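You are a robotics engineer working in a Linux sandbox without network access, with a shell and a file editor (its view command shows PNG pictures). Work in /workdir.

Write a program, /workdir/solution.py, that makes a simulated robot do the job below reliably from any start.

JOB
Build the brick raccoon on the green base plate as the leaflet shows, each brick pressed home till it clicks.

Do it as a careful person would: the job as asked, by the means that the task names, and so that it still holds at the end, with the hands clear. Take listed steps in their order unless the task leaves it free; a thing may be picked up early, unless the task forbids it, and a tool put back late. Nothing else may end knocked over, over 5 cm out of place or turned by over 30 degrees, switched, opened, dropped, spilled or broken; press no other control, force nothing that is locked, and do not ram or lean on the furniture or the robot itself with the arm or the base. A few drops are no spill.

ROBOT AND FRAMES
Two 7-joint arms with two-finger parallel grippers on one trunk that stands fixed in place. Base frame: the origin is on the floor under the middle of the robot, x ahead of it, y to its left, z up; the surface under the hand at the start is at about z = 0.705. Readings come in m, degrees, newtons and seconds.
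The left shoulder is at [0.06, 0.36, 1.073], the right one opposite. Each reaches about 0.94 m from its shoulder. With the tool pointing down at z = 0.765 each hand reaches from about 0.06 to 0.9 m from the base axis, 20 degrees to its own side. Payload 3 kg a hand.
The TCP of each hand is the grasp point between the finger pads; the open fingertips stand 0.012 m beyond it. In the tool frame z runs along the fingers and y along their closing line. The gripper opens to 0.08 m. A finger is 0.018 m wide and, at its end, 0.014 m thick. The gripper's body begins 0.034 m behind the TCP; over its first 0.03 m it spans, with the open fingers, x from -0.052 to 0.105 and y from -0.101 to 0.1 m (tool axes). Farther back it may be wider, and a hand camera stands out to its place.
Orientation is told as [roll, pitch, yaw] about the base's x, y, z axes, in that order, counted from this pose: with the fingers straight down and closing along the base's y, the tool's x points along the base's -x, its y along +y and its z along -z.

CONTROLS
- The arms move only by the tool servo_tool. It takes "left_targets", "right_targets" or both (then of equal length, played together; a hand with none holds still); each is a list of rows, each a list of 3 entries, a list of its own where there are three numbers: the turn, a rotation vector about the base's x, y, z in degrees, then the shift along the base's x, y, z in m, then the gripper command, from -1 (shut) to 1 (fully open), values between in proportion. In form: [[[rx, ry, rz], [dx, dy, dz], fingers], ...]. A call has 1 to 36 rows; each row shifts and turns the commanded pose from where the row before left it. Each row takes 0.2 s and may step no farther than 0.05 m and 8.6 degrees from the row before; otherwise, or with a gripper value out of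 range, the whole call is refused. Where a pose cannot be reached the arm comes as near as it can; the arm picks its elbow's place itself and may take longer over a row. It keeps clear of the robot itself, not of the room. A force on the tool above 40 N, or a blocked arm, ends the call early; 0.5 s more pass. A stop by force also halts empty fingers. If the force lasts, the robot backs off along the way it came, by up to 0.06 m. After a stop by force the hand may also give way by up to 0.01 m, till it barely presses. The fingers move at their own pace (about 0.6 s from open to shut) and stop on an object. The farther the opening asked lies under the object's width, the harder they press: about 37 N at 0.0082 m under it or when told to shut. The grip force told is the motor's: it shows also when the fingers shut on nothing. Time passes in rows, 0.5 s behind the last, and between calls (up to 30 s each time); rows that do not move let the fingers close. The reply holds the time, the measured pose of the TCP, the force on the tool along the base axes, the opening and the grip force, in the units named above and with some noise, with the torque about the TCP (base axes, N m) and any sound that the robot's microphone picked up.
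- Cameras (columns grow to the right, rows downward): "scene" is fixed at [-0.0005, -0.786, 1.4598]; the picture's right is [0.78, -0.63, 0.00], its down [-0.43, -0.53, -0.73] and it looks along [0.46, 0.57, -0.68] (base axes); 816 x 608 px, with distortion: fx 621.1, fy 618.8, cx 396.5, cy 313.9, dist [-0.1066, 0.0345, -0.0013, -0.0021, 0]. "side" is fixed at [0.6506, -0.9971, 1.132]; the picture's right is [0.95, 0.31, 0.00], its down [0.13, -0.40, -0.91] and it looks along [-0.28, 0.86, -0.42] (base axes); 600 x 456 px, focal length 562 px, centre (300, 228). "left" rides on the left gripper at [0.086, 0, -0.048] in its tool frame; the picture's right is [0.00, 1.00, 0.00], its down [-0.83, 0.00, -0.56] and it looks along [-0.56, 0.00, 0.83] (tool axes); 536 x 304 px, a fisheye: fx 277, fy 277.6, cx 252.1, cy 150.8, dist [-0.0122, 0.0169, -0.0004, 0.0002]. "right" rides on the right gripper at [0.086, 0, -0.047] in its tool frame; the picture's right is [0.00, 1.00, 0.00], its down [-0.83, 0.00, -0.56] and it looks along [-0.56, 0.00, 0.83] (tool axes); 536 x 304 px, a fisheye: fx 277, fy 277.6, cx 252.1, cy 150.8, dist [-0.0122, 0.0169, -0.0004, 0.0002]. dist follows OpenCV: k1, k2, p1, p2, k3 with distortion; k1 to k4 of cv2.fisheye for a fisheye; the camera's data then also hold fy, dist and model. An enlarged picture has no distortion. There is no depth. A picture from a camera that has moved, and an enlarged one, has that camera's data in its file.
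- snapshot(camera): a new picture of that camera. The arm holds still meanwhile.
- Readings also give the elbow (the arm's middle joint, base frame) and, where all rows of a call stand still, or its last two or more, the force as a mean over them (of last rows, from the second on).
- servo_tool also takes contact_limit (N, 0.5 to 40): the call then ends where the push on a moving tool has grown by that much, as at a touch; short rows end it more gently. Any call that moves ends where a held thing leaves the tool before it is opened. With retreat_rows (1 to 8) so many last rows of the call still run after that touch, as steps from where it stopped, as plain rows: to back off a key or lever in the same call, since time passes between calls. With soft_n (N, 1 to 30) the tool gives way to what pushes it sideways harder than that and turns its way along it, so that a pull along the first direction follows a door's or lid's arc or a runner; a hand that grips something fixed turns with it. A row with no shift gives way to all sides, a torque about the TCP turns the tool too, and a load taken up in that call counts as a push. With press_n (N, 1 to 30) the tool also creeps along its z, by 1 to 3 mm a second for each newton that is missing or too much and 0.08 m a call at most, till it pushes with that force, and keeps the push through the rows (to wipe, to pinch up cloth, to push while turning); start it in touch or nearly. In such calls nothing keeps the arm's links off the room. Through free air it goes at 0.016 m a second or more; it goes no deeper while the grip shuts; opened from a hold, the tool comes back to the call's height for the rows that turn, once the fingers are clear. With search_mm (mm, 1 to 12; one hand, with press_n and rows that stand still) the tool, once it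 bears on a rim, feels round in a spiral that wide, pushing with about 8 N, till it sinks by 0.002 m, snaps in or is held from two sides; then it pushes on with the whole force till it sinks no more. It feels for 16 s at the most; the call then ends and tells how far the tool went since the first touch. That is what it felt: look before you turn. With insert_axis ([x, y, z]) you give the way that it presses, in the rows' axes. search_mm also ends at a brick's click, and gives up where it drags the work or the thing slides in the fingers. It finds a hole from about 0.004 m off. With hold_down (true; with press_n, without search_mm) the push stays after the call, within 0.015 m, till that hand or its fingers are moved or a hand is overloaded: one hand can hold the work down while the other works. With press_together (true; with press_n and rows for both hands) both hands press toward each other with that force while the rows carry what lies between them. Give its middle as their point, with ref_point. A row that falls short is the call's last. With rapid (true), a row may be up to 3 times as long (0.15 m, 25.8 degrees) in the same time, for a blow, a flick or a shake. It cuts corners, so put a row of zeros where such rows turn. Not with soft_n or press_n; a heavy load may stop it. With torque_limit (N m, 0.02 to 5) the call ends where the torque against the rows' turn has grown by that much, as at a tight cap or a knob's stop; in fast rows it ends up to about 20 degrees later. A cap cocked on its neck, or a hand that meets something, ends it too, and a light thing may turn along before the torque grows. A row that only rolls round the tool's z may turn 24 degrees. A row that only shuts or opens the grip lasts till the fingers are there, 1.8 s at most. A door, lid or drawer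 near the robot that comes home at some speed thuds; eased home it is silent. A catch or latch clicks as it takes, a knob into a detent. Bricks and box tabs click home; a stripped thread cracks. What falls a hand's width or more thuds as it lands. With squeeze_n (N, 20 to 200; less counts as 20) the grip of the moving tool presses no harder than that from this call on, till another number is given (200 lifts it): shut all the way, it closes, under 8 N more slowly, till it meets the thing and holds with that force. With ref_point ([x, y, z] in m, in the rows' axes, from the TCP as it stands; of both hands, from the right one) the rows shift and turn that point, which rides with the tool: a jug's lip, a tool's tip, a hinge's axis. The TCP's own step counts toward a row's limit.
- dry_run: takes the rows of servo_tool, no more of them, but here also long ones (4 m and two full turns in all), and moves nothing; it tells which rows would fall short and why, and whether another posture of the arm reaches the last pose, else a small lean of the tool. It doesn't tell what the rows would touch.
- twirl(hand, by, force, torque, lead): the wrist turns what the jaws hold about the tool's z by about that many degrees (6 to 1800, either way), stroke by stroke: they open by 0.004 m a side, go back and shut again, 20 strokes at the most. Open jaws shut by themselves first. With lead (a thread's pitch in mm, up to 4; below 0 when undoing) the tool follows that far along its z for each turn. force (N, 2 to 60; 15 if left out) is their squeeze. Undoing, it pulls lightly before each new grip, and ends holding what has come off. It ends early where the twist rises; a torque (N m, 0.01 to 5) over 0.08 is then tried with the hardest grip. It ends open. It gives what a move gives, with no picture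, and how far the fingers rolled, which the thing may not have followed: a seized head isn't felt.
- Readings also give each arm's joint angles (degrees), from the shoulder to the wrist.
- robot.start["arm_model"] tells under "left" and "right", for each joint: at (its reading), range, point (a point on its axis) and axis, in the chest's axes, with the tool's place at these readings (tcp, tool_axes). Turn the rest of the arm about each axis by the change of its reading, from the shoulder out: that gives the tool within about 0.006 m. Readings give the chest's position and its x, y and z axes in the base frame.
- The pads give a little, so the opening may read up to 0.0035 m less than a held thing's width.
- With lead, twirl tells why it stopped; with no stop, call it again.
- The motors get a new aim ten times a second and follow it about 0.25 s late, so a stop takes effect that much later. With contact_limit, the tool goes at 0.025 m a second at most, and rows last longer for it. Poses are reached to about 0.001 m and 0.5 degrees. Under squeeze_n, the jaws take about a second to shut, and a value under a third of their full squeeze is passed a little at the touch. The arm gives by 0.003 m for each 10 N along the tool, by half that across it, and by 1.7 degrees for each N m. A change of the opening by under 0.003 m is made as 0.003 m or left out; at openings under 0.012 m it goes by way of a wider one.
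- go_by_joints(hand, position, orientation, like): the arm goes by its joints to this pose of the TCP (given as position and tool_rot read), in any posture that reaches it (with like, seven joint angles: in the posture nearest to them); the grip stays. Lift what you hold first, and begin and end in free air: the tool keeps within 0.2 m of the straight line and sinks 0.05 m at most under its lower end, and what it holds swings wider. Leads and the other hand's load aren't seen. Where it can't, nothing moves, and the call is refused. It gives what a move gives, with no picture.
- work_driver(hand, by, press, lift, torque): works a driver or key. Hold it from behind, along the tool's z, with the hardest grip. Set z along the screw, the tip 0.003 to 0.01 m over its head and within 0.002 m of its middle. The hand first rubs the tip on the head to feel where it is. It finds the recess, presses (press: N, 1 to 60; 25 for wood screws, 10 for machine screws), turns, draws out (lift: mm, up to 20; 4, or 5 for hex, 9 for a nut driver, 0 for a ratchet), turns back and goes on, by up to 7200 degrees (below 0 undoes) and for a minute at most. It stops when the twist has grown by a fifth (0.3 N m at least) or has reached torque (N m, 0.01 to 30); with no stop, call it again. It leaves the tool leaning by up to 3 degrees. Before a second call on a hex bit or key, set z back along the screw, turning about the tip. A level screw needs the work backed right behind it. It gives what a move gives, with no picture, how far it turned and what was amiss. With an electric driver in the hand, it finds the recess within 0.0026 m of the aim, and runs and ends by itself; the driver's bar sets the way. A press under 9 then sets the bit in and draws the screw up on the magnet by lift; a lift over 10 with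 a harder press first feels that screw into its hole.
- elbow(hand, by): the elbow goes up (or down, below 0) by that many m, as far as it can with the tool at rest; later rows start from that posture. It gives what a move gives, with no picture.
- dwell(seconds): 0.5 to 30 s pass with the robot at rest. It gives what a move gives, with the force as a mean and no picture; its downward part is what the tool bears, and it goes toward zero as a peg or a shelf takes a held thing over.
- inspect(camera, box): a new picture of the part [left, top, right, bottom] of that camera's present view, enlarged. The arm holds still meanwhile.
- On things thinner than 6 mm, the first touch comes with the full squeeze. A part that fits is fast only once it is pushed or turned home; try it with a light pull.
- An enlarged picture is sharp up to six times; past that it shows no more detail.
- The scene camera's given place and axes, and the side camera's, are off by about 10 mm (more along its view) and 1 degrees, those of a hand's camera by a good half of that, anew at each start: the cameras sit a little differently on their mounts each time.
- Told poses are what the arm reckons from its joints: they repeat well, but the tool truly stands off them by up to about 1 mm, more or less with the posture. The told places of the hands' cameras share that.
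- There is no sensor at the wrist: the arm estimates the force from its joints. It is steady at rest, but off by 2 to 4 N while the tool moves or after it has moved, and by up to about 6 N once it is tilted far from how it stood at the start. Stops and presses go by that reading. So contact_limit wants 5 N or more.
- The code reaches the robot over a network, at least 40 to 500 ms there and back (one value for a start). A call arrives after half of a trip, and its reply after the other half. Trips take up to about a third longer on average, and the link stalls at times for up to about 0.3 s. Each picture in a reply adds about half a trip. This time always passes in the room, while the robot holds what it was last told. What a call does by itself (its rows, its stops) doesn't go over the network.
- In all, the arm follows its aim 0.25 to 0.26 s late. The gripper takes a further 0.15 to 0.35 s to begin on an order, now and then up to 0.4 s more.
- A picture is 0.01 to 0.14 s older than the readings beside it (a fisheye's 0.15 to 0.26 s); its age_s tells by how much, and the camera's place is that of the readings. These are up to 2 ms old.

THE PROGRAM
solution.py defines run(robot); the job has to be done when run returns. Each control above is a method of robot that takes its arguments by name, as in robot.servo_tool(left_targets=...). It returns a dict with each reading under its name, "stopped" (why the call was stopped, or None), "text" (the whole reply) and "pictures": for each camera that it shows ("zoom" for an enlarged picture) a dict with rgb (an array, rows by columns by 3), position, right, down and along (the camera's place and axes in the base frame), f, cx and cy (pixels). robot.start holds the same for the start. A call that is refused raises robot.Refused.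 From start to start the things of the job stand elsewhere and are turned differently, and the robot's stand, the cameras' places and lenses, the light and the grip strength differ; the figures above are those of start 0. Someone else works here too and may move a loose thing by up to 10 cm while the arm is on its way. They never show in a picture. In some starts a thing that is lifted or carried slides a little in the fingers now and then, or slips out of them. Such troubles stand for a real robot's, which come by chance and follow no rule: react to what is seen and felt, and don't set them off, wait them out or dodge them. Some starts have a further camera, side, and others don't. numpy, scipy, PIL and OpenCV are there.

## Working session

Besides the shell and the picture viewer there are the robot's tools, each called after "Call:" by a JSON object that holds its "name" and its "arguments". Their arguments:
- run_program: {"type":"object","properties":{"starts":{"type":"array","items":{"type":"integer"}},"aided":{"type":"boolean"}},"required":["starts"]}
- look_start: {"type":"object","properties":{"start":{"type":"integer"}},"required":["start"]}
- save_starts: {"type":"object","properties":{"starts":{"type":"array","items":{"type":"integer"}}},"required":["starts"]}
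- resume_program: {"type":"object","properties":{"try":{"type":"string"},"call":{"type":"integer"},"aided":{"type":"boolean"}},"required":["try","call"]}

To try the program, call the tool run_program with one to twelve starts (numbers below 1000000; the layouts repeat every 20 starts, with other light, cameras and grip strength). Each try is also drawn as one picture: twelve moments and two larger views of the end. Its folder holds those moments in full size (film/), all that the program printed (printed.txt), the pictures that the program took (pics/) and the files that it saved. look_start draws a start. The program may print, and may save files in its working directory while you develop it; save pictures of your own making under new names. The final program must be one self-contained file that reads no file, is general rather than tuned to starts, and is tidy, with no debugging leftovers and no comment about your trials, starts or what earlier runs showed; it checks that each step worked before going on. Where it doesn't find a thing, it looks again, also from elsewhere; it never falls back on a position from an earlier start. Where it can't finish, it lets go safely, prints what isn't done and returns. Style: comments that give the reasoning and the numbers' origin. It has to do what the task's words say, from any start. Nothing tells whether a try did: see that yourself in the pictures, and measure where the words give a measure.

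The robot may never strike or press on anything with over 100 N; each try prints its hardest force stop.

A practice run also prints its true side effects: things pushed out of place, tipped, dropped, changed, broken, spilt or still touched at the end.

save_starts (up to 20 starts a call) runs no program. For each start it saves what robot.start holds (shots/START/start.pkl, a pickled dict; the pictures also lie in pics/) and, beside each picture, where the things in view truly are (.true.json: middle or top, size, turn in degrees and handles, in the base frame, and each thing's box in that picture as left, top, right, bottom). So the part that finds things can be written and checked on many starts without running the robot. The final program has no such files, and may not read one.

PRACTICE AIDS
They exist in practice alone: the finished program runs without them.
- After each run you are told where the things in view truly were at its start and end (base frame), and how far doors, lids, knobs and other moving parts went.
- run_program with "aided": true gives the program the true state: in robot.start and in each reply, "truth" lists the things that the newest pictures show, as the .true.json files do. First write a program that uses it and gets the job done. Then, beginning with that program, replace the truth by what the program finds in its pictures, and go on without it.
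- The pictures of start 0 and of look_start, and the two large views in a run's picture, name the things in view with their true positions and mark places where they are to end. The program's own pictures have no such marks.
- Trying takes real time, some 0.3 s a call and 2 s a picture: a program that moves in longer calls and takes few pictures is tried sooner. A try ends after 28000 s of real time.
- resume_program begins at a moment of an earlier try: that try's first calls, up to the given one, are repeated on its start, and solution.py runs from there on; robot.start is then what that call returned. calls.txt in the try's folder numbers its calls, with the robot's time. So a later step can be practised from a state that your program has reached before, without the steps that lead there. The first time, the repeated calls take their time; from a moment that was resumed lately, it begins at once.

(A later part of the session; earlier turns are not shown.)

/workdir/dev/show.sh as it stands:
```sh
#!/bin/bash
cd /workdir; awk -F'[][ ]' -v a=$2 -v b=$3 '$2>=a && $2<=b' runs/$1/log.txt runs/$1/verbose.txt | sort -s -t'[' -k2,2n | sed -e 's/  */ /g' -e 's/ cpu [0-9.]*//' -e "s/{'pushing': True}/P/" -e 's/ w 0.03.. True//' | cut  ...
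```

```bash
cd /workdir && dev/show.sh 042_start314 461 625 230
```

```text
[461 877s] track {} ('q 0.80', '(0.7452 -0.0247 0.7056 y-55.9)', 'tilt', [-0.22, -0.04], 'last 0.80')
[461 877s] finish True joined 17 built 17 
[461 877s] == FILL step 8: grey 2x6 at stud -1
[461 877s] PLAN step 8: grey 2x6 at stud -1 -> ('right', 'grey', '2x6', '(0.5928 -0.2824 0.7106 y69.5)', 'grip', [0.0, 0.0, 22.8], 'open 41', 'cost 4.1', 'slot')
[462 882s] right 13 {} tool [ 592.2 -282.3 823.2] aim-tool [ 0.36 -0.08 0.12] [ 0.02 0.06 -0.08] F [-1.1 -1.2 3.6] w 0.0419 True J 17
[463 882s] notice [('grey', '2x6', 0.85, 0.77)] patches 0 missing []
[463 882s] PLAN step 8: grey 2x6 at stud -1 -> ('right', 'grey', '2x6', '(0.5929 -0.2826 0.7102 y69.5)', 'grip', [0.0, 0.0, 22.8], 'open 41', 'cost 4.9', 'slot')
[464 886s] right 6 {} tool [ 592.6 -282.2 755.1] aim-tool [ 0.19 -0.24 0.32] [ 0.02 0.06 -0.09] F [-2.1 1.6 1.5] w 0.0419 True J 17
[465 888s] right 2 {'contact_limit': 9} tool [ 592.7 -282.5 732.9] aim-tool [ 0.13 -0.04 0.06] [ 0.02 0.06 -0.15] F [-1.1 -0.3 2.6] w 0.0419 True J 17
[466 890s] pick True w 0.0307
[466 890s] right 2 {} tool [ 592.7 -282.6 732.9] aim-tool [0.08 0.04 0.04] [0.01 0.04 0.16] F [-1.3 0.4 2.4] J 17
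[467 894s] right 13 {} tool [735.7 -11.3 879.5] aim-tool [ 0.33 -0.09 0.32] [-0.09 0.02 0.23] F [-2.1 -0.2 -0.6] J 17
[468 894s] held q 0.86 [-0.13 -0.03 -0.21] mm rot [-0.01 -0. -0.07]
[468 894s] track {} ('q 0.74', '(0.7452 -0.0245 0.7053 y-55.8)', 'tilt', [-0.12, -0.02], 'last 0.69')
[469 897s] right 3 {'contact_limit': 8} tool [736.5 -11.3 856.1] aim-tool [-0.21 0.12 0.23] [-0.09 0.01 -0. ] F [-2.1 0.6 1.1] J 17
[470 897s] held q 0.86 [ 0.17 -0.25 0.13] mm rot [-0. -0. -0.09]
[470 897s] track {} ('q 0.77', '(0.7454 -0.0248 0.7055 y-55.8)', 'tilt', [-0.28, -0.11], 'last 0.87')
[471 900s] right 2 {} tool [736.6 -11.1 855.1] aim-tool [-0.36 0.04 0.11] [-0.09 0.01 -0.04] F [-1.4 1.6 2.1] J 17
[472 901s] right 2 {} tool [736.7 -11.2 855.1] aim-tool [-0.42 0.1 0.11] [-0.09 0.01 -0.04] F [-1.6 1.7 2.5] J 17
[473 902s] right 2 {} tool [735.7 -11.1 855.7] aim-tool [ 0.23 0.04 -0.28] [-0.09 0.01 -0.04] F [-0.2 -0.3 0.7] J 17
[474 904s] right 2 {} tool [735.7 -11. 855.6] aim-tool [ 0.23 -0.03 -0.22] [-0.09 0.01 -0.04] F [-0.3 0. 0.6] J 17
[475 905s] right 3 P tool [736.1 -10.7 853.3] aim-tool [-0.45 -0.55 -3.53] [-0.05 0.07 -0.06] F [-3.7 -1.5 5.7] J 17
[476 906s] right 2 P tool [736.2 -10.7 853.1] aim-tool [-0.53 -0.54 -5.53] [ 0. -0.01 -0.06] F [-3.3 0. 9.4] J 17
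[477 908s] right 2 P tool [736.2 -10.6 853. ] aim-tool [-0.97 -0.87 -7.63] [ 0. -0.01 -0.06] F [-5. -0.6 12.5] J 17
[478 909s] right 2 P tool [736.1 -10.7 852.9] aim-tool [-1.33 -1. -9.73] [-0.11 0.16 -0.06] F [-4.4 -0.5 16.5] J 17
[479 910s] right 2 P tool [736.1 -10.6 852.8] aim-tool [ -1.79 -1.34 -11.83] [-0.11 0.16 -0.06] F [-5.5 -1.3 19.5] J 17
[480 911s] right 2 P tool [735.9 -10.9 852.6] aim-tool [ -2.05 -1.28 -13.83] [-0.22 0.32 -0.06] F [-4.5 -0.4 21.9] J 17
[481 913s] right 2 P tool [735.9 -10.9 852.6] aim-tool [ -2.49 -1.5 -16.03] [-0.22 0.32 -0.06] F [-5.8 -1.7 25.6] J 17
[482 914s] right 2 P tool [735.8 -10.9 852.5] aim-tool [ -2.87 -1.75 -18.13] [-0.33 0.49 -0.06] F [-4.6 -1.2 28. ] J 17
[483 915s] right 2 P tool [735.8 -10.9 852.4] aim-tool [ -3.11 -1.88 -19.23] [-0.25 0.54 -0.06] F [-5.6 -1.4 29.8] J 17
[484 916s] right 2 P tool [735.8 -10.9 852.4] aim-tool [ -3.35 -2. -20.43] [-0.31 0.63 -0.06] F [-6.6 -1.9 31.6] J 17
[485 918s] right 2 P tool [735.8 -10.9 852.4] aim-tool [ -3.61 -2.14 -21.63] [-0.31 0.63 -0.06] F [-6.8 -2.2 33.1] J 17
[486 920s] right 8 P tool [737.4 -10.1 852.3] aim-tool [-1.35 -0.95 -2.53] [ 0. -0.01 -0.06] F [-3. -0.4 5. ] J 17
[487 921s] PRESS False taken 2x6 at (-0.3 -0.2) 3.5|6 3.3|9 3.2|12 3.1|16 3.0|20 2.8|22 2.8|26 2.7|28 2.6|30 2.6|32 2.6|33 2.5|5 2.6|1 drift (-0.3 -2.0)
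[487 921s] right 2 P tool [737.5 -9.7 852.4] aim-tool [-0.1 -0.4 -0.1] [-0.03 -0.14 -0. ] F [-1.6 -0.1 1.2] J 17
[488 923s] right 2 {} tool [737.5 -9.7 852.3] aim-tool [-0.06 -0.26 0. ] [-0.02 -0.09 -0. ] F [-1.5 -0.5 0.8] J 17
[489 924s] right 3 {} tool [737.8 -10.3 882.1] aim-tool [-0.24 0.22 0.13] [ 0.04 -0.02 -0. ] F [-2.8 0.9 1.4] J 17
[490 924s] track {} ('q 0.68', '(0.7473 -0.0243 0.7080 y-55.7)', 'tilt', [-0.45, -0.19], 'last 0.81')
[491 928s] right 6 {} tool [738.4 -10.9 871.5] aim-tool [-0.1 -0.13 0.06] [-0.02 -0.09 0.15] F [-1.7 1.2 1.9] w 0.0 True J 17
[492 930s] right 4 P tool [737.9 -11.2 865.1] aim-tool [-0.48 -0.33 -1.5 ] [ 0.06 -0.08 0.23] F [-2.8 -1.1 4.2] w 0.0 True J 17
[493 931s] right 2 P tool [738.6 -11. 865.1] aim-tool [-0.36 -0.11 -3.7 ] [ 0. -0. 0.23] F [-2.1 -1.8 9.5] w 0.0 True J 17
[494 932s] right 2 P tool [738.6 -11. 865.1] aim-tool [-0.76 -0.31 -5.9 ] [-0.06 0.08 0.23] F [-1.7 -1.7 12.2] w 0.0 True J 17
[495 934s] right 2 P tool [738.6 -11. 865.1] aim-tool [-1.22 -0.55 -8.1 ] [-0.06 0.08 0.23] F [-2.9 -2.7 15.6] w 0.0 True J 17
[496 935s] right 2 P tool [738.6 -11. 865.1] aim-tool [ -1.69 -0.79 -10.3 ] [-0.17 0.25 0.23] F [-1.4 -2.1 18.2] w 0.0 True J 17
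[497 936s] right 2 P tool [738.4 -11.1 865. ] aim-tool [ -1.95 -0.93 -12.4 ] [-0.22 0.33 0.23] F [-1.1 -1.9 21.8] w 0.0 True J 17
[498 938s] right 2 P tool [738.4 -11.1 865. ] aim-tool [ -2.39 -1.15 -14.6 ] [-0.28 0.41 0.23] F [-2.4 -2.5 25. ] w 0.0 True J 17
[499 939s] right 2 P tool [738.4 -11.1 865. ] aim-tool [ -2.85 -1.39 -16.8 ] [-0.2 0.47 0.23] F [-3.7 -3.5 28.4] w 0.0 True J 17
[500 940s] right 2 P tool [738.2 -11.2 864.9] aim-tool [ -2.91 -1.42 -17.9 ] [-0.37 0.72 0.23] F [-1.6 -2.3 29.9] w 0.0 True J 17
[501 941s] right 2 P tool [738.2 -11.2 864.9] aim-tool [ -3.14 -1.54 -19.1 ] [-0.37 0.72 0.23] F [-2.4 -2.4 31.5] w 0.0 True J 17
[502 942s] right 2 P tool [738.2 -11.2 864.9] aim-tool [ -3.39 -1.67 -20.3 ] [-0.42 0.8 0.23] F [-3.1 -2.9 33.2] w 0.0 True J 17
[503 945s] right 8 P tool [738.7 -10.3 865. ] aim-tool [-0.46 -0.81 -1.4 ] [-0.06 0.08 0.23] F [-1.7 -2.8 6.1] w 0.0 True J 17
[504 946s] PRESS False taken None at (0.1 -0.4) 1.5|4 1.5|10 1.5|12 1.5|16 1.5|18 1.4|22 1.4|25 1.4|28 1.3|30 1.3|32 1.3|33 1.4|6 1.4|3 drift (-1.6 -1.2)
[504 946s] right 2 P tool [738.3 -9.1 865. ] aim-tool [ 0.4 -1.2 0. ] [ 0.11 -0.17 -0. ] F [-1.2 -1.5 3. ] w 0.0 True J 17
[505 947s] right 2 {} tool [738.4 -9.2 876.7] aim-tool [ 0.2 -0.72 0.19] [ 0.02 -0.14 -0. ] F [-2.6 -0.5 1.1] w 0.0 True J 17
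[506 950s] right 7 {} tool [715.7 22.7 871.8] aim-tool [-0.01 -0.5 -0.13] [-0.02 -0.09 0.15] F [-0.1 0.5 0.8] w 0.0 True J 17
[507 951s] right 4 P tool [715. 21.4 864.9] aim-tool [-0.18 0.02 -1.3 ] [ 0.05 0.28 -0.07] F [0. 0.5 5.9] w 0.0 True J 17
[508 952s] right 2 P tool [716.1 22.3 865. ] aim-tool [-0.42 -0.38 -3.6 ] [ 0.05 0.28 -0.07] F [-2.5 -0.6 8.1] w 0.0 True J 17
[509 954s] right 2 P tool [715.7 22. 864.8] aim-tool [-0.39 -0.29 -5.6 ] [-0. 0.36 -0.07] F [-3.3 -1.7 11.7] w 0.0 True J 17
[510 955s] right 2 P tool [715.7 22.1 864.8] aim-tool [-0.8 -0.63 -7.8 ] [-0.06 0.44 -0.07] F [-2.9 -1.6 14.6] w 0.0 True J 17
[511 956s] right 2 P tool [715.4 22.9 862.9] aim-tool [-0.95 -1.69 -8.1 ] [ 0.08 0.42 -0.07] F [-4. -1. 13.7] w 0.0 True J 17
[512 958s] right 2 P tool [715.4 22.8 862.8] aim-tool [ -1.01 -1.63 -10.2 ] [ 0.02 0.5 -0.07] F [-1.7 0. 16.2] w 0.0 True J 17
[513 959s] right 2 P tool [715.4 22.9 862.8] aim-tool [ -1.44 -1.98 -12.4 ] [ 0.02 0.5 -0.07] F [-3. -0.9 19.6] w 0.0 True J 17
[514 960s] right 2 P tool [715.3 22.8 862.8] aim-tool [ -1.79 -2.14 -14.6 ] [-0.01 0.72 -0.07] F [-1.8 -0.6 23.9] w 0.0 True J 17
[515 962s] right 6 P tool [715.6 22.4 862.9] aim-tool [ 0.08 -0.48 -0.1 ] [ 0.16 0.11 -0.17] F [-2.3 0.6 3.3] w 0.0 True J 17
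[516 963s] PRESS False taken None at (0.0 0.9) 1.3|6 1.4|8 1.2|12 1.2|15 -0.7|14 -0.8|16 -0.8|20 -0.8|24 -0.7|3 -0.7|1 drift (-0.5 -0.3)
[516 963s] right 2 P tool [715.6 22.5 862.9] aim-tool [ 0. -0.1 0. ] [0. 0. 0.1] F [-1.7 -1. 1.4] w 0.0 True J 17
[517 965s] right 2 {} tool [715.4 22.5 874.4] aim-tool [ 0.13 -0.06 0.33] [0. 0. 0.06] F [0.1 0.5 0.3] w 0.0 True J 17
[518 969s] right 17 {} tool [761.4 -43.3 870.9] aim-tool [-0.39 -0.55 0.45] [-0.03 -0.18 -0.31] F [-2.5 0.6 1.9] w 0.0 True J 17
[519 970s] right 4 P tool [760.8 -43.5 866.7] aim-tool [-0.71 -0.96 -3.1 ] [-0.08 -0.06 0.03] F [0.5 2.2 6.7] w 0.0 True J 17
[520 972s] right 2 P tool [761.3 -43.4 866.4] aim-tool [-0.78 -0.87 -5. ] [-0.03 -0.14 0.03] F [-2.6 1.5 10.7] w 0.0 True J 17
[521 973s] right 2 P tool [761.3 -43.6 865.7] aim-tool [-1.19 -0.85 -6.5 ] [-0.08 -0.06 0.13] F [-2. 0.5 14.1] w 0.0 True J 17
[522 974s] right 2 P tool [761.4 -43.7 865.3] aim-tool [-1.62 -0.9 -8.3 ] [-0.08 -0.06 0.03] F [-3.4 -0.3 17.4] w 0.0 True J 17
[523 976s] right 2 P tool [761.4 -44.2 864. ] aim-tool [-2. -0.57 -9.2 ] [-0.2 0.11 0.13] F [-2. -0.6 16.1] w 0.0 True J 17
[524 977s] right 2 P tool [761.5 -44.5 862.5] aim-tool [-2.3 -0.36 -9.9 ] [-0.2 0.11 0.13] F [-2.6 -2. 18.1] w 0.0 True J 17
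[525 978s] right 2 P tool [761.5 -44.5 862.5] aim-tool [ -2.45 -0.43 -12.1 ] [-0.28 0.05 0.13] F [-4.4 -2. 21. ] w 0.0 True J 17
[526 979s] right 2 P tool [761.5 -44.5 862.5] aim-tool [ -2.92 -0.64 -14.3 ] [-0.31 0.27 0.13] F [-2.8 -1.4 24.4] w 0.0 True J 17
[527 981s] right 6 P tool [760.7 -44.2 862.7] aim-tool [ 0.1 0.06 -0.2 ] [ 0. -0.36 0.03] F [-0.7 0. 2.7] w 0.0 True J 17
[528 982s] PRESS False taken None at (-0.4 0.5) 3.1|7 2.8|11 2.1|14 1.7|17 0.4|16 -1.1|18 -1.1|21 -1.1|24 -0.9|3 -0.9|2 drift (0.1 0.1)
[528 982s] right 2 P tool [760.6 -44.1 862.7] aim-tool [ 0.1 -0.1 0. ] [0. 0. 0.] F [-1.4 0.2 2.4] w 0.0 True J 17
[529 984s] right 2 {} tool [760.3 -44. 874.4] aim-tool [ 0.26 -0.13 0.2 ] [0. 0. 0.] F [-1.8 1.5 1.6] w 0.0 True J 17
[530 986s] right 8 {} tool [715.4 22.3 872. ] aim-tool [ 0.18 -0.24 -0.26] [ 0.02 -0.14 0.02] F [-0.2 -1.3 1.6] w 0.0 True J 17
[531 988s] right 4 P tool [714.4 22.1 863.8] aim-tool [ 0.38 -0.7 -0.2 ] [ 0.03 -0.22 0.03] F [-1.2 -0.1 2.8] w 0.0 True J 17
[532 989s] right 2 P tool [715.6 22.7 863.9] aim-tool [ 0.08 -0.78 -2.5 ] [-0.03 -0.14 0.03] F [-1.9 0.1 4.8] w 0.0 True J 17
[533 990s] right 2 P tool [716.1 22.8 863.9] aim-tool [-0.56 -0.96 -4.7 ] [-0.17 -0.11 0.03] F [-3.5 -0.2 9.6] w 0.0 True J 17
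[534 992s] right 2 P tool [716. 22.8 863.8] aim-tool [-0.91 -1.22 -6.8 ] [-0.22 -0.03 0.03] F [-3.1 0.1 12.3] w 0.0 True J 17
[535 993s] right 2 P tool [716. 22.7 863.8] aim-tool [-1.34 -1.37 -9. ] [-0.28 0.05 0.03] F [-0.5 1. 14.9] w 0.0 True J 17
[536 994s] right 2 P tool [715.8 23.1 862.7] aim-tool [ -1.59 -2.03 -10.1 ] [-0.25 0.19 0.03] F [-2.3 1.6 17.7] w 0.0 True J 17
[537 995s] right 2 P tool [715.7 23.2 862.3] aim-tool [ -1.72 -2.26 -11.9 ] [-0.06 0.44 0.03] F [-3.6 0.7 20.7] w 0.0 True J 17
[538 997s] right 2 P tool [715.6 23.2 862.3] aim-tool [ -1.98 -2.48 -14.1 ] [-0.12 0.53 0.03] F [-1.3 1.7 23.5] w 0.0 True J 17
[539 999s] right 6 P tool [714.9 22.4 862.7] aim-tool [ 0.78 -0.48 -0.4 ] [0.08 0.06 0.03] F [-1.6 1.3 5. ] w 0.0 True J 17
[540 1000s] PRESS False taken None at (-0.8 0.5) 0.2|3 0.3|5 0.3|10 0.2|12 0.2|15 -0.9|18 -1.3|21 -1.3|24 -0.9|5 -0.8|3 drift (0.5 0.8)
[540 1000s] right 2 P tool [714.8 22.3 862.8] aim-tool [ 0.1 0.1 -0.1] [-0.03 -0.14 0. ] F [-1.9 0.1 2.9] w 0.0 True J 17
[541 1001s] right 2 {} tool [714.9 22.1 873.9] aim-tool [0. 0.19 0.52] [ 0.02 -0.14 0. ] F [-0.3 -0.8 1.5] w 0.0 True J 17
[542 1004s] right 8 {} tool [761. -43.8 872.1] aim-tool [-0.13 -0.22 -0.33] [ 0.04 -0.05 0.02] F [-1.4 -0.1 1.6] w 0.0 True J 17
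[543 1005s] right 4 P tool [759.4 -44.5 863.7] aim-tool [ 0.43 -0.08 -0.1 ] [ 0.06 -0.08 0.03] F [-1.2 0.1 2.1] w 0.0 True J 17
[544 1006s] right 2 P tool [760.7 -44.2 862.9] aim-tool [ 0.1 0.06 -1.5 ] [ 0.06 -0.08 0.03] F [-2.1 0.2 4.9] w 0.0 True J 17
[545 1008s] right 2 P tool [761.1 -44.1 863. ] aim-tool [-0.3 -0.04 -3.8 ] [-0.06 0.08 0.03] F [-4.1 -0.7 9.4] w 0.0 True J 17
[546 1009s] right 2 P tool [761.1 -43.6 862.9] aim-tool [-0.73 -0.73 -5.9 ] [-0.03 0.22 0.03] F [-2.4 -0.2 11.8] w 0.0 True J 17
[547 1010s] right 2 P tool [761.1 -43.6 862.9] aim-tool [-1.19 -0.94 -8.1 ] [-0.03 0.22 0.03] F [-4.1 -0.9 15. ] w 0.0 True J 17
[548 1012s] right 2 P tool [761. -43.6 862.9] aim-tool [ -1.56 -1.15 -10.3 ] [-0.09 0.3 0.03] F [-2.4 -0.2 17.1] w 0.0 True J 17
[549 1013s] right 2 P tool [761.1 -43.7 862.6] aim-tool [ -2.14 -1.27 -12.2 ] [-0.14 0.39 0.03] F [-3.9 -0.9 20.2] w 0.0 True J 17
[550 1014s] right 2 P tool [761.1 -43.7 862.6] aim-tool [ -2.55 -1.45 -14.4 ] [-0.2 0.47 0.03] F [-2.2 0. 22.9] w 0.0 True J 17
[551 1016s] right 6 P tool [760.6 -44. 862.7] aim-tool [ 0.2 -0.14 -0.1 ] [ 0.06 -0.08 0.03] F [-1.5 0.2 4.4] w 0.0 True J 17
[552 1017s] PRESS False taken None at (-0.3 -0.1) 0.1|2 -0.7|5 -0.6|9 -0.7|12 -0.7|15 -0.7|17 -1.0|20 -1.0|23 -0.9|4 -0.9|4 drift (0.1 0.2)
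[552 1017s] right 2 P tool [760.6 -44. 862.7] aim-tool [0. 0. 0.] [0. 0. 0.] F [-2.1 0.2 4. ] w 0.0 True J 17
[553 1019s] right 2 {} tool [760.5 -44.4 874.7] aim-tool [0.07 0.26 0. ] [ 0.04 -0.05 -0. ] F [-1.3 1.2 0. ] w 0.0 True J 17
[554 1021s] right 8 {} tool [715.6 22.3 872.1] aim-tool [ 0.05 -0.24 -0.33] [ 0.04 -0.05 0.02] F [-0.9 0. 2.7] w 0.0 True J 17
[555 1023s] right 4 P tool [713.9 21.5 863.3] aim-tool [ 0.86 -0.11 0.3 ] [ 0.06 -0.08 0.03] F [-1.6 -0.2 1.7] w 0.0 True J 17
[556 1024s] right 2 P tool [715.1 22.2 862.8] aim-tool [ 0.58 -0.28 -1.4 ] [ 0.06 -0.08 0.03] F [-3.1 -0.5 4.3] w 0.0 True J 17
[557 1025s] right 2 P tool [715.1 22.3 862.8] aim-tool [ 0.58 -0.38 -3.6 ] [ 0. -0. 0.03] F [-3.9 -1.2 8.2] w 0.0 True J 17
[558 1026s] right 2 P tool [715.2 22.4 862.7] aim-tool [ 0.11 -0.69 -5.7 ] [-0.23 0.33 0.03] F [-0.9 0.2 10.8] w 0.0 True J 17
[559 1028s] right 2 P tool [715.2 22.4 862.7] aim-tool [-0.32 -0.94 -7.9 ] [-0.23 0.33 0.03] F [-2.9 -1.2 15.6] w 0.0 True J 17
[560 1029s] servo right 2 {} pos [0.7151, 0.0224, 0.8626] F [-1.4, -0.8, 18.0] w 0.0 heard: pop
[560 1029s] right 2 P tool [715.1 22.4 862.6] aim-tool [ -0.67 -1.2 -10. ] [-0.28 0.41 0.03] F [-1.4 -0.8 18. ] w 0.0 True J 16
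[561 1031s] right 5 P tool [714.9 22.3 862.7] aim-tool [ 0.78 -0.38 -0.1 ] [-0.06 0.08 0.03] F [-1.3 -0.5 2.6] w 0.0 True J 16
[562 1032s] PRESS False taken None at (0.3 0.6) -0.3|2 -0.8|4 -0.8|8 -0.9|11 -0.9|16 -1.0|18 -0.9|3 -0.9|2 drift (0.3 0.6)
[562 1032s] right 2 P tool [715.1 22.2 862.7] aim-tool [-0.2 0.1 0. ] [ 0. -0. 0.] F [-1.3 -0.7 2.2] w 0.0 True J 16
[563 1033s] right 2 {} tool [714.5 22.4 874.9] aim-tool [ 0.26 -0.06 -0.13] [ 0. -0. 0.] F [-0.5 0.3 1. ] w 0.0 True J 16
[564 1036s] right 8 {} tool [760. -43.9 871.7] aim-tool [ 0.52 -0.16 -0.07] [-0.04 0.05 0.02] F [-1.2 0.8 2.2] w 0.0 True J 16
[565 1037s] right 4 P tool [760. -44. 863.4] aim-tool [-0.09 -0.54 0.2 ] [-0.06 0.08 0.03] F [-2. -0.8 1.7] w 0.0 True J 16
[566 1039s] right 2 P tool [760.1 -44. 862.6] aim-tool [ 0.7 -0.14 -1.2 ] [-0.06 0.08 0.03] F [-0.6 -0.3 4.1] w 0.0 True J 16
[567 1040s] right 2 P tool [760.2 -44. 862.6] aim-tool [ 0.6 -0.14 -3.4 ] [-0.11 0.17 0.03] F [-1.8 -1.2 7.6] w 0.0 True J 16
[568 1041s] right 2 P tool [760.4 -43.9 862.6] aim-tool [ 0.05 -0.4 -5.6 ] [-0.17 0.25 0.03] F [-3. -1.6 10.7] w 0.0 True J 16
[569 1042s] right 2 P tool [760.6 -43.8 862.6] aim-tool [-0.62 -0.71 -7.8 ] [-0.23 0.33 0.03] F [-2.9 -1.3 15. ] w 0.0 True J 16
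[570 1044s] right 2 P tool [760.6 -43.8 862.6] aim-tool [ -1.1 -0.92 -10. ] [-0.28 0.41 0.03] F [-0.8 -0.4 17.1] w 0.0 True J 16
[571 1045s] right 2 P tool [760.6 -43.8 862.5] aim-tool [ -1.57 -1.14 -12.1 ] [-0.34 0.5 0.03] F [-2.2 -1.1 20.3] w 0.0 True J 16
[572 1046s] right 2 P tool [760.6 -43.8 862.5] aim-tool [ -2.02 -1.34 -14.3 ] [-0.39 0.58 0.03] F [-0.9 1.1 22.7] w 0.0 True J 16
[573 1047s] right 2 P tool [760.6 -43.8 862.5] aim-tool [ -2.5 -1.55 -16.5 ] [-0.39 0.58 0.03] F [-1.7 -1.5 26.2] w 0.0 True J 16
[574 1050s] right 7 P tool [760.2 -44.2 862.6] aim-tool [ 0.6 0.06 -0.1 ] [-0.06 0.08 0.03] F [-1.4 0.7 3. ] w 0.0 True J 16
[575 1051s] PRESS False taken None at (0.4 0.5) -0.2|2 -1.0|4 -1.0|8 -1.0|11 -1.0|15 -1.0|17 -1.1|20 -1.1|23 -1.1|26 -1.0|3 -1.0|3 drift (0.5 0.4)
[575 1051s] right 2 P tool [760.2 -44.1 862.6] aim-tool [ 0. -0.1 0. ] [-0. -0. 0.] F [-1.8 0.5 2.6] w 0.0 True J 16
[576 1052s] THUMB step 8: grey 2x6 at stud -1 False
[576 1052s] right 2 {} tool [759.5 -44.5 874.7] aim-tool [ 0.45 0.19 -0.06] [-0. -0. 0.] F [-1.1 -0.1 0.1] w 0.0 True J 16
[577 1052s] track {} ('q 0.70', '(0.7475 -0.0214 0.7053 y-55.8)', 'tilt', [-0.23, 0.31], 'last 0.73')
[578 1056s] right 7 {} tool [738.2 -8. 872.1] aim-tool [ 0.17 -0.09 -0.33] [-0.04 0.05 -0.05] F [-1.2 -0.2 0.8] w 0.0 True J 16
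[579 1057s] right 4 P tool [737.4 -8.3 863.9] aim-tool [ 0.12 -0.33 -0.3 ] [-0.06 0.08 -0.07] F [-0.5 -0.2 3.1] w 0.0 True J 16
[580 1058s] right 2 P tool [738.6 -7.7 862.5] aim-tool [-0.14 -0.44 -1.1 ] [-0.11 0.17 -0.07] F [-0.9 0. 3.9] w 0.0 True J 16
[581 1060s] right 2 P tool [738.6 -7.7 862.4] aim-tool [-0.14 -0.44 -3.2 ] [-0.11 0.17 -0.07] F [-3.1 -1.3 7.8] w 0.0 True J 16
[582 1061s] right 2 P tool [738.6 -7.7 862.4] aim-tool [-0.43 -0.59 -5.4 ] [-0.23 0.33 -0.07] F [-1.2 -0.7 10.2] w 0.0 True J 16
[583 1062s] right 2 P tool [738.6 -7.7 862.4] aim-tool [-0.89 -0.83 -7.6 ] [-0.23 0.33 -0.07] F [-3.4 -1.9 15.1] w 0.0 True J 16
[584 1063s] right 2 P tool [738.6 -7.7 862.4] aim-tool [-1.35 -1.07 -9.8 ] [-0.28 0.41 -0.07] F [-0.9 -0.8 17.3] w 0.0 True J 16
[585 1065s] right 2 P tool [738.6 -7.7 862.4] aim-tool [ -1.82 -1.31 -12. ] [-0.28 0.41 -0.07] F [-2.5 -1.8 20.7] w 0.0 True J 16
[586 1066s] right 2 P tool [738.3 -7.9 862.4] aim-tool [ -1.98 -1.35 -14.2 ] [-0.39 0.58 -0.07] F [-1.4 0. 22.9] w 0.0 True J 16
[587 1067s] right 2 P tool [738.3 -7.9 862.4] aim-tool [ -2.44 -1.59 -16.4 ] [-0.39 0.58 -0.07] F [-1.7 -1.8 26.3] w 0.0 True J 16
[588 1068s] right 2 P tool [738.3 -7.9 862.4] aim-tool [ -2.69 -1.72 -17.6 ] [-0.39 0.58 -0.07] F [-2.4 -2. 27.6] w 0.0 True J 16
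[589 1070s] right 2 P tool [738.2 -7.9 862.4] aim-tool [ -2.84 -1.85 -18.8 ] [-0.42 0.8 -0.07] F [-0.4 -1.2 29.9] w 0.0 True J 16
[590 1071s] right 2 P tool [738.2 -7.9 862.4] aim-tool [ -3.1 -1.98 -20. ] [-0.42 0.8 -0.07] F [-0.9 -1.7 31.6] w 0.0 True J 16
[591 1072s] right 2 P tool [738.2 -7.9 862.4] aim-tool [ -3.35 -2.11 -21.2 ] [-0.42 0.8 -0.07] F [-1.8 -1.9 33.3] w 0.0 True J 16
[592 1075s] right 9 P tool [738.1 -8. 862.5] aim-tool [ 0.36 -0.14 -0.1 ] [-0.06 0.08 -0.07] F [-1.5 0.3 2.7] w 0.0 True J 16
[593 1076s] PRESS False taken None at (-0.4 0.3) 0.3|3 -1.1|4 -1.2|8 -1.2|10 -1.2|15 -1.2|17 -1.2|21 -1.2|23 -1.2|26 -1.2|28 -1.2|30 -1.2|32 -1.2|33 -1.1|3 -1.1|2 drift (0.1 0.3)
[593 1076s] right 2 P tool [738.2 -7.9 862.5] aim-tool [-0.1 -0.1 0. ] [-0. 0. -0.] F [-1.6 0.3 2.3] w 0.0 True J 16
[594 1077s] right 2 {} tool [737.8 -8.1 874.4] aim-tool [0.19 0.06 0.07] [-0. -0. 0.] F [-1.1 1.1 -0.3] w 0.0 True J 16
[595 1080s] right 7 {} tool [716. 24.8 872.6] aim-tool [-0.02 0.09 -0.65] [-0.04 0.05 -0.05] F [-1. -0.9 1.2] w 0.0 True J 16
[596 1081s] right 4 P tool [714.3 24.4 863.4] aim-tool [ 0.64 -0.06 0.2 ] [-0.06 0.08 -0.07] F [-0.3 -1.4 1.6] w 0.0 True J 16
[597 1082s] right 2 P tool [715.8 24.8 862.8] aim-tool [ 0.16 0.13 -1.4 ] [-0.06 0.08 -0.07] F [-1.8 -1.2 5.2] w 0.0 True J 16
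[598 1084s] right 2 P tool [716. 25. 862.8] aim-tool [-0.04 -0.07 -3.6 ] [-0.11 0.17 -0.07] F [-2.5 -2.5 8.8] w 0.0 True J 16
[599 1085s] right 2 P tool [716. 25. 862.7] aim-tool [-0.4 -0.28 -5.7 ] [-0.23 0.33 -0.07] F [-1.1 -1.6 11.2] w 0.0 True J 16
[600 1086s] right 2 P tool [716. 25. 862.7] aim-tool [-0.83 -0.53 -7.9 ] [-0.23 0.33 -0.07] F [-3. -2.5 14.4] w 0.0 True J 16
[601 1087s] right 2 P tool [715.9 25. 862.7] aim-tool [ -1.18 -0.8 -10.1 ] [-0.28 0.41 -0.07] F [-1.9 -0.3 18.4] w 0.0 True J 16
[602 1088s] right 2 P tool [715.9 25. 862.7] aim-tool [ -1.63 -1.06 -12.3 ] [-0.2 0.47 -0.07] F [-3.1 -1.1 21.7] w 0.0 True J 17
[603 1090s] PRESS True taken None at (-0.1 0.0) -0.2|2 -0.8|5 -0.8|9 -0.9|11 -0.9|14 -0.9|18 -0.9|22 -0.9|2 drift (0.3 0.3)
[603 1090s] right 4 P tool [715.6 25. 862.7] aim-tool [0.3 0. 0. ] [-0.03 -0.14 -0. ] F [-2. -0.1 1.9] w 0.0 True J 17
[604 1091s] THUMB step 8: grey 2x6 at stud -1 True
[604 1091s] finish True joined 17 built 18 DOUBT
[604 1091s] right 2 {} tool [715.9 25.1 874.8] aim-tool [ 0. -0.06 -0.06] [-0.02 -0.09 -0. ] F [-1.5 -0.4 -1.1] w 0.0 True J 17
[605 1094s] right 7 {} tool [738.5 -8.6 871.5] aim-tool [-0.02 0.3 0.06] [-0.09 0.25 -0.05] F [-1.6 0.9 2.2] w 0.0 True J 17
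[606 1095s] right 4 P tool [737.7 -8.8 863.2] aim-tool [-0.06 0.24 0.4 ] [-0.03 -0.14 -0.07] F [-2.1 1.3 2.4] w 0.0 True J 17
[607 1097s] right 2 P tool [738.8 -8.3 862.7] aim-tool [-0.34 0.16 -1.3 ] [ 0. -0. 0.03] F [-1.6 0. 5.2] w 0.0 True J 17
[608 1098s] right 2 P tool [739. -8.2 862.7] aim-tool [-0.54 0.06 -3.5 ] [-0. 0. 0.03] F [-2.5 -1. 7.9] w 0.0 True J 17
[609 1099s] right 2 P tool [738.8 -8.3 862.6] aim-tool [-0.69 -0.02 -5.6 ] [-0.11 0.17 0.03] F [-2.5 -2. 10.5] w 0.0 True J 17
[610 1100s] right 2 P tool [738.9 -8.2 862.6] aim-tool [-1.23 -0.35 -7.8 ] [-0.17 0.25 0.03] F [-3.9 -3. 15.1] w 0.0 True J 17
[611 1102s] right 2 P tool [738.9 -8.2 862.6] aim-tool [ -1.7 -0.59 -10. ] [-0.22 0.33 0.03] F [-2.2 -1.9 17.9] w 0.0 True J 17
[612 1103s] right 2 P tool [738.9 -8.2 862.6] aim-tool [ -2.16 -0.83 -12.2 ] [-0.22 0.33 0.03] F [-3.7 -3. 20.9] w 0.0 True J 17
[613 1104s] right 2 P tool [738.9 -8.2 862.6] aim-tool [ -2.62 -1.07 -14.4 ] [-0.28 0.41 0.03] F [-1.3 -1.8 23.4] w 0.0 True J 17
[614 1105s] right 2 P tool [738.9 -8.2 862.6] aim-tool [ -3.08 -1.31 -16.6 ] [-0.2 0.47 0.03] F [-2.9 -2.7 26.4] w 0.0 True J 17
[615 1106s] right 2 P tool [738.8 -8.2 862.6] aim-tool [ -3.23 -1.44 -17.8 ] [-0.31 0.64 0.03] F [-0.2 -1.8 29.1] w 0.0 True J 17
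[616 1108s] right 2 P tool [738.8 -8.2 862.6] aim-tool [ -3.49 -1.57 -19. ] [-0.31 0.64 0.03] F [-1.2 -2.1 30.8] w 0.0 True J 17
[617 1109s] right 2 P tool [738.9 -8.2 862.6] aim-tool [ -3.84 -1.7 -20.2 ] [-0.31 0.64 0.03] F [-2. -2.5 32.5] w 0.0 True J 17
[618 1110s] right 2 P tool [738.8 -8.2 862.6] aim-tool [ -3.99 -1.83 -21.4 ] [-0.37 0.72 0.03] F [ 1.2 -0.9 33.2] w 0.0 True J 17
[619 1113s] right 9 P tool [738.6 -8.4 862.7] aim-tool [-0.14 0.26 -0.1 ] [ 0.06 -0.08 0.03] F [-1.3 -1.8 3.6] w 0.0 True J 17
[620 1114s] PRESS False taken None at (-0.4 -0.4) -0.4|2 -0.9|5 -0.9|8 -1.0|10 -1.0|15 -1.0|18 -1.0|21 -1.0|23 -1.0|26 -1.0|29 -1.0|31 -1.0|32 -1.0|33 -0.9|4 -0.9|3 drift (-0.1 -0.3)
[620 1114s] right 2 P tool [738.7 -8.3 862.7] aim-tool [-0.1 -0.1 0. ] [-0.08 -0.06 -0.1 ] F [-0.9 -1.7 3.2] w 0.0 True J 17
[621 1115s] right 2 {} tool [738.6 -8.3 874.5] aim-tool [ 0. -0.06 0.13] [-0.05 -0.04 -0.06] F [-0.4 1.7 -0.6] w 0.0 True J 17
[622 1118s] right 7 {} tool [715.8 24.7 871.9] aim-tool [ 0.11 0.15 -0.2 ] [-0.02 -0.09 -0.05] F [-0.2 0.2 2. ] w 0.0 True J 17
[623 1119s] right 4 P tool [715. 24.8 864.3] aim-tool [ 0.09 -0.38 -0.7 ] [-0.03 -0.14 -0.07] F [0.1 0.1 4.2] w 0.0 True J 17
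[624 1121s] right 2 P tool [716.1 25. 862.7] aim-tool [-0.14 -0.07 -1.3 ] [ 0.06 -0.08 -0.07] F [-2.6 -1. 4.9] w 0.0 True J 17
[625 1122s] right 2 P tool [716.1 25.1 862.6] aim-tool [-0.14 -0.17 -3.4 ] [ 0. -0. 0.03] F [-3.7 -1.7 8.4] w 0.0 True J 17
```

```bash
cd /workdir && for r in runs/04[012]_start*; do echo "== $r"; awk '/FILL step 8/{f=1} /FILL step 9/{f=0} f' $r/log.txt | grep "PRESS\|pop" | sed -e 's/^\[[0-9]* [0-9]*s\] *//' -e 's/PRESS //' -e 's/ drift.*//' -e 's/at ([^)]*)//' | awk '{n=NF; s=$1" "$3; for(i=(n>9?n-5:4);i<=n;i++) s=s" "$i; print "   " s}' | head -8; done 2>&1 | cut -c1-110
```

```text
== runs/040_start202
== runs/041_start300
   servo 2 2.7, 24.1] w 0.0308 heard: pop
   False 2x6 4.0|9 4.0|14 3.9|16 3.9|24 3.1|9 3.1|2
   False 2x6 3.3|26 3.2|30 3.2|31 3.1|34 2.9|6 2.9|2
   False None 2.1|30 2.1|32 0.0|31 0.0|35 -0.2|2 -0.2|2
   False None 0.0|11 0.0|15 -0.4|18 -0.3|22 -0.4|1 -0.4|1
   True None 0.1|1 0.0|7 0.0|11 0.0|15 -0.2|20 -0.2|2
== runs/041_start301
   True 2x6 2.9|27 2.9|29 2.8|31 2.6|33 0.0|29 0.0|0
== runs/041_start302
   False 2x6 2.8|31 2.4|32 0.1|31 0.1|34 0.5|3 0.5|3
   False None -0.4|28 -0.4|30 -0.4|32 -0.4|36 -0.4|4 -0.4|4
   True None 0.1|2 -0.3|5 -0.3|9 -0.3|13 -0.4|20 -0.3|2
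== runs/041_start303
   False 2x6 2.8|30 2.7|31 -1.9|27 -4.4|24 -4.2|3 -4.2|3
   False None -0.3|28 -0.3|29 -0.3|31 -0.4|34 -0.2|1 -0.2|1
   True None -0.6|12 -0.6|14 -0.6|18 -0.6|21 -0.7|24 -0.6|3
== runs/041_start304
   True 2x6 3.1|31 0.5|28 0.4|31 0.3|32 0.3|36 0.2|0
== runs/041_start305
   False 2x6 2.6|24 2.4|27 2.2|31 2.2|33 2.1|4 2.1|0
   True None 1.9|24 1.9|27 1.9|29 1.9|33 -0.4|29 -0.3|0
== runs/041_start306
   False 2x6 2.5|30 2.4|32 1.6|33 1.6|34 1.5|7 1.5|3
   False None 2.5|26 2.5|30 2.5|31 2.4|35 2.3|8 2.3|4
   False None 0.3|16 0.1|20 0.1|24 0.1|28 0.2|5 0.2|3
   False None 2.7|18 0.6|17 -0.2|19 -0.3|25 -0.2|4 -0.2|3
   False None 0.5|15 0.1|17 -0.4|21 -0.4|25 -0.1|2 -0.1|2
   True None 0.1|0 0.2|4 0.2|9 0.1|12 -0.2|18 -0.1|2
== runs/041_start307
   False 2x6 1.7|20 -0.3|21 -0.5|25 -5.4|20 -5.3|-0 -5.3|-0
   False None 2.2|32 0.3|31 0.3|33 0.3|35 0.4|4 0.4|2
   True None 0.7|5 0.7|8 0.7|12 0.6|15 -0.0|18 0.1|2
== runs/041_start308
   False 2x6 3.1|28 3.1|31 3.0|32 2.8|34 2.6|7 2.6|1
   False None 1.6|32 -0.5|29 -0.6|32 -0.6|34 -0.5|4 -0.4|3
   False None -0.5|11 -0.5|15 -0.5|20 -0.5|26 -0.6|2 -0.6|2
   True None 0.3|-0 -0.4|3 -0.4|9 -0.5|12 -0.7|17 -0.7|0
== runs/041_start309
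   False 2x6 3.0|28 3.0|30 2.9|31 2.8|34 2.7|6 2.8|1
   False None 2.7|28 2.7|30 2.6|33 2.4|34 2.6|6 2.6|2
   False None 0.6|15 -0.1|17 -0.1|20 -0.2|24 -0.1|0 -0.1|0
   False None 2.3|15 -0.6|15 -0.6|19 -0.6|22 -0.5|0 -0.5|0
   True None 0.6|0 0.7|4 0.8|8 0.7|11 -0.3|12 -0.3|-0
== runs/042_start310
   False 2x6 3.1|29 3.0|31 2.9|32 2.9|34 2.9|10 2.8|5
   False None 2.5|28 2.4|29 2.4|33 2.4|34 2.5|6 2.6|2
   False None 2.5|18 2.3|20 0.6|22 0.6|26 0.6|2 1.8|2
   False None 2.3|16 0.7|17 -0.1|19 -0.1|22 -0.1|3 -0.1|2
   False None 0.7|15 0.3|18 -0.0|22 -0.1|25 -0.0|2 -0.0|2
   False None 0.1|13 -0.0|16 -0.2|21 -0.3|25 -0.4|4 -0.1|2
   True None -0.1|12 -0.1|14 -0.1|19 -0.2|22 -0.2|25 -0.2|3
== runs/042_start311
   False 2x6 3.0|29 2.9|30 2.7|32 2.5|33 2.5|7 2.5|3
   False None 2.1|29 2.1|30 2.1|32 1.7|33 1.9|7 1.9|3
   False None -0.4|17 -0.4|21 -0.5|24 -0.5|27 -0.3|3 -0.3|3
   False None 1.1|17 -0.4|17 -0.4|21 -0.4|24 -0.4|1 -0.4|1
   False None 0.1|15 -0.6|18 -0.6|20 -0.6|25 -0.5|3 -0.5|3
   True None -0.3|5 -0.3|8 -0.3|11 -0.3|15 -0.6|18 -0.6|1
== runs/042_start312
   True 2x6 1.7|31 0.5|32 0.3|33 0.1|34 0.2|1 0.1|1
== runs/042_start313
   False 2x6 2.9|29 2.8|31 2.8|32 2.5|34 2.5|5 2.5|2
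   False None -0.2|28 -0.2|30 -0.2|33 -0.2|34 -0.3|-1 -0.3|-1
   True None -0.1|1 -0.2|4 -0.2|10 -0.4|13 -0.7|16 -0.2|3
== runs/042_start314
   False 2x6 2.7|28 2.6|30 2.6|32 2.6|33 2.5|5 2.6|1
   False None 1.4|28 1.3|30 1.3|32 1.3|33 1.4|6 1.4|3
   False None -0.7|14 -0.8|16 -0.8|20 -0.8|24 -0.7|3 -0.7|1
   False None 0.4|16 -1.1|18 -1.1|21 -1.1|24 -0.9|3 -0.9|2
   False None 0.2|15 -0.9|18 -1.3|21 -1.3|24 -0.9|5 -0.8|3
   False None -0.7|15 -0.7|17 -1.0|20 -1.0|23 -0.9|4 -0.9|4
   servo 2 -0.8, 18.0] w 0.0 heard: pop
   False None -0.8|8 -0.9|11 -0.9|16 -1.0|18 -0.9|3 -0.9|2
== runs/042_start315
   False 2x6 3.2|26 2.9|29 2.7|32 2.6|34 2.5|5 2.5|1
   False None 2.5|24 2.5|28 2.5|31 2.5|34 3.0|6 3.8|1
   False None 2.4|17 0.7|16 0.7|20 0.6|23 0.6|3 0.6|2
   False None 2.6|17 0.5|16 0.3|20 0.2|24 0.3|2 0.3|2
   False None 1.1|12 0.4|15 -0.0|19 -0.0|23 -0.0|1 -0.0|1
   True None 0.5|4 0.6|9 0.6|13 0.2|16 0.2|2
== runs/042_start316
   True 2x6 0.5|30 0.5|31 0.4|33 0.4|36 0.4|3 0.4|3
== runs/042_start317
   True 2x6 3.4|28 3.3|30 3.2|32 0.8|28 0.7|33 0.7|-0
== runs/042_start318
   False 2x6 2.6|28 2.4|30 2.3|31 2.0|36 1.8|7 1.8|6
   False None 2.0|31 0.1|30 0.1|32 0.1|33 0.2|3 0.2|2
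   True None 0.7|7 0.7|10 0.7|13 0.5|14 -0.3|18 -0.3|2
== runs/042_start319
   False 2x6 2.9|28 2.8|30 2.8|31 2.6|34 2.5|5 2.5|4
   False None 2.3|28 2.3|31 1.7|32 1.7|33 1.8|5 1.6|2
   False None 1.0|14 0.9|17 -0.1|18 -0.1|24 -0.1|2 -0.1|2
   False None 2.2|17 1.2|17 1.2|20 0.3|21 0.1|3 0.1|3
   False None 0.3|14 0.2|16 -0.5|18 -0.5|22 -0.4|3 -0.4|2
   True None 0.3|14 0.3|16 0.2|19 -0.0|21 -0.3|24 -0.3|3
```

```bash
cd /workdir && grep -c "pop" runs/0[34]*_start*/log.txt | grep -v ":0" ; for f in $(grep -l "pop" runs/0[34]*_start*/log.txt); do echo $f; grep "FILL\|pop" $f | grep -B1 pop | cut -c1-130; done | tail -80
```

```text
runs/041_start300/log.txt:1
runs/041_start309/log.txt:1
runs/042_start314/log.txt:1
runs/042_start316/log.txt:1
runs/042_start317/log.txt:1
runs/042_start318/log.txt:1
runs/041_start300/log.txt
[625 1211s] == FILL step 8: grey 2x6 at stud -1
[643 1246s]   servo left 2 {} pos [0.5183, -0.0289, 0.8495] F [-2.1, 2.7, 24.1] w 0.0308 heard: pop
runs/041_start309/log.txt
[382 730s] == FILL step 5: grey slope at stud +1
[414 795s]   servo right 3 {} pos [0.6646, 0.081, 0.792] F [-2.1, -1.1, 5.8] w 0.0309 heard: pop
runs/042_start314/log.txt
[461 877s] == FILL step 8: grey 2x6 at stud -1
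[560 1029s]   servo right 2 {} pos [0.7151, 0.0224, 0.8626] F [-1.4, -0.8, 18.0] w 0.0 heard: pop
runs/042_start316/log.txt
[189 403s] == FILL step 3: black 2x2 at stud +4
[201 423s]   servo left 2 {} pos [0.7623, 0.1729, 0.7534] F [-4.5, 0.1, 11.3] w 0.0308 heard: pop
runs/042_start317/log.txt
[361 587s] == FILL step 7: grey 2x2 at stud -1
[377 614s]   servo left 2 {} pos [0.601, -0.0042, 0.8263] F [-1.4, -0.5, 1.3] w 0.0307 heard: pop, click
runs/042_start318/log.txt
[266 458s] == FILL step 5: grey slope at stud -3
[273 473s]   servo right 2 {} pos [0.5377, -0.4023, 0.7327] F [0.1, 1.3, 2.8] w 0.0306 heard: pop
```

```bash
cd /workdir && ls shots | head -3; f=$(ls shots/*/pics/*scene.true.json | head -1); head -c 900 $f; echo; grep "THUMB\|FIRM\|FILL" runs/042_start314/log.txt | tail -32 | cut -c1-100 | awk 'NR%1==0' | tail -14; cat dev/e_two.py | head -30; cat dev/ed.py
```

```text
0
1
10
{"time_s": 0.0, "things": [{"name": "green base plate", "centre": [0.493, -0.032, 0.71], "size": [0.16, 0.096, 0.011], "yaw": -173.0, "tilt": 0, "foot_top_z": [0.705, 0.716], "box": [297, 256, 392, 320]}, {"name": "black two-by-three brick", "centre": [0.528, -0.317, 0.722], "size": [0.048, 0.032, 0.023], "yaw": -102.0, "tilt": 0, "foot_top_z": [0.71, 0.733], "box": [446, 342, 477, 375]}, {"name": "black two-by-three brick", "centre": [0.343, -0.54, 0.717], "size": [0.048, 0.032, 0.023], "yaw": -131.0, "tilt": 0, "foot_top_z": [0.705, 0.728], "box": [462, 498, 489, 536]}, {"name": "grey two-by-two brick", "centre": [0.479, 0.221, 0.722], "size": [0.032, 0.032, 0.023], "yaw": 87.0, "tilt": 0, "foot_top_z": [0.71, 0.733], "box": [260, 216, 281, 235]}, {"name": "grey two-by-six brick", "centre": [0.344, -0.103, 0.717], "size": [0.096, 0.032, 0.023], "yaw": -93.0, "tilt": 0, "foot_top_z":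 [0
[937 1610s]   THUMB step 7: black 2x2 at stud +1 False
[937 1610s]   THUMB step 7: black 2x2 at stud -3 False
[937 1610s]   THUMB step 7: grey 2x2 at stud -1 False
[937 1610s]   THUMB step 5: black slope at stud +4 False
[937 1610s]   THUMB step 5: grey slope at stud +1 False
[937 1610s]   THUMB step 5: grey slope at stud -3 False
[937 1610s]   THUMB step 5: white 2x2 at stud -1 False
[937 1610s]   THUMB step 4: grey 2x2 at stud +4 False
[937 1610s]   THUMB step 4: grey 2x2 at stud +1 False
[937 1610s]   THUMB step 4: grey 2x2 at stud -3 False
[937 1610s]   THUMB step 4: white 2x2 at stud -1 False
[937 1610s]   THUMB step 3: black 2x2 at stud +4 False
[937 1610s]   THUMB step 2: grey 2x2 at stud +4 False
[937 1610s] FIRM done 19 20
def experiment(b):
    for slot in RACCOON[len(b.scene.built):][:2]: b.fill(slot)
    b.park(b.active)
def sub(path,a,b,count=1):
    t=open(path).read(); assert a in t,(path,a[:60]); open(path,'w').write(t.replace(a,b,count))
def between(path,a,b,new):
    t=open(path).read(); i=t.index(a); j=t.index(b,i) if b else len(t); open(path,'w').write(t[:i]+new+t[j:])
A='/workdir/src/40_arm.py'; P='/workdir/src/50_plan.py'; B='/workdir/src/60_build.py'; S='/workdir/src/30_scene.py'; D='/workdir/dev/dbg.py'
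```

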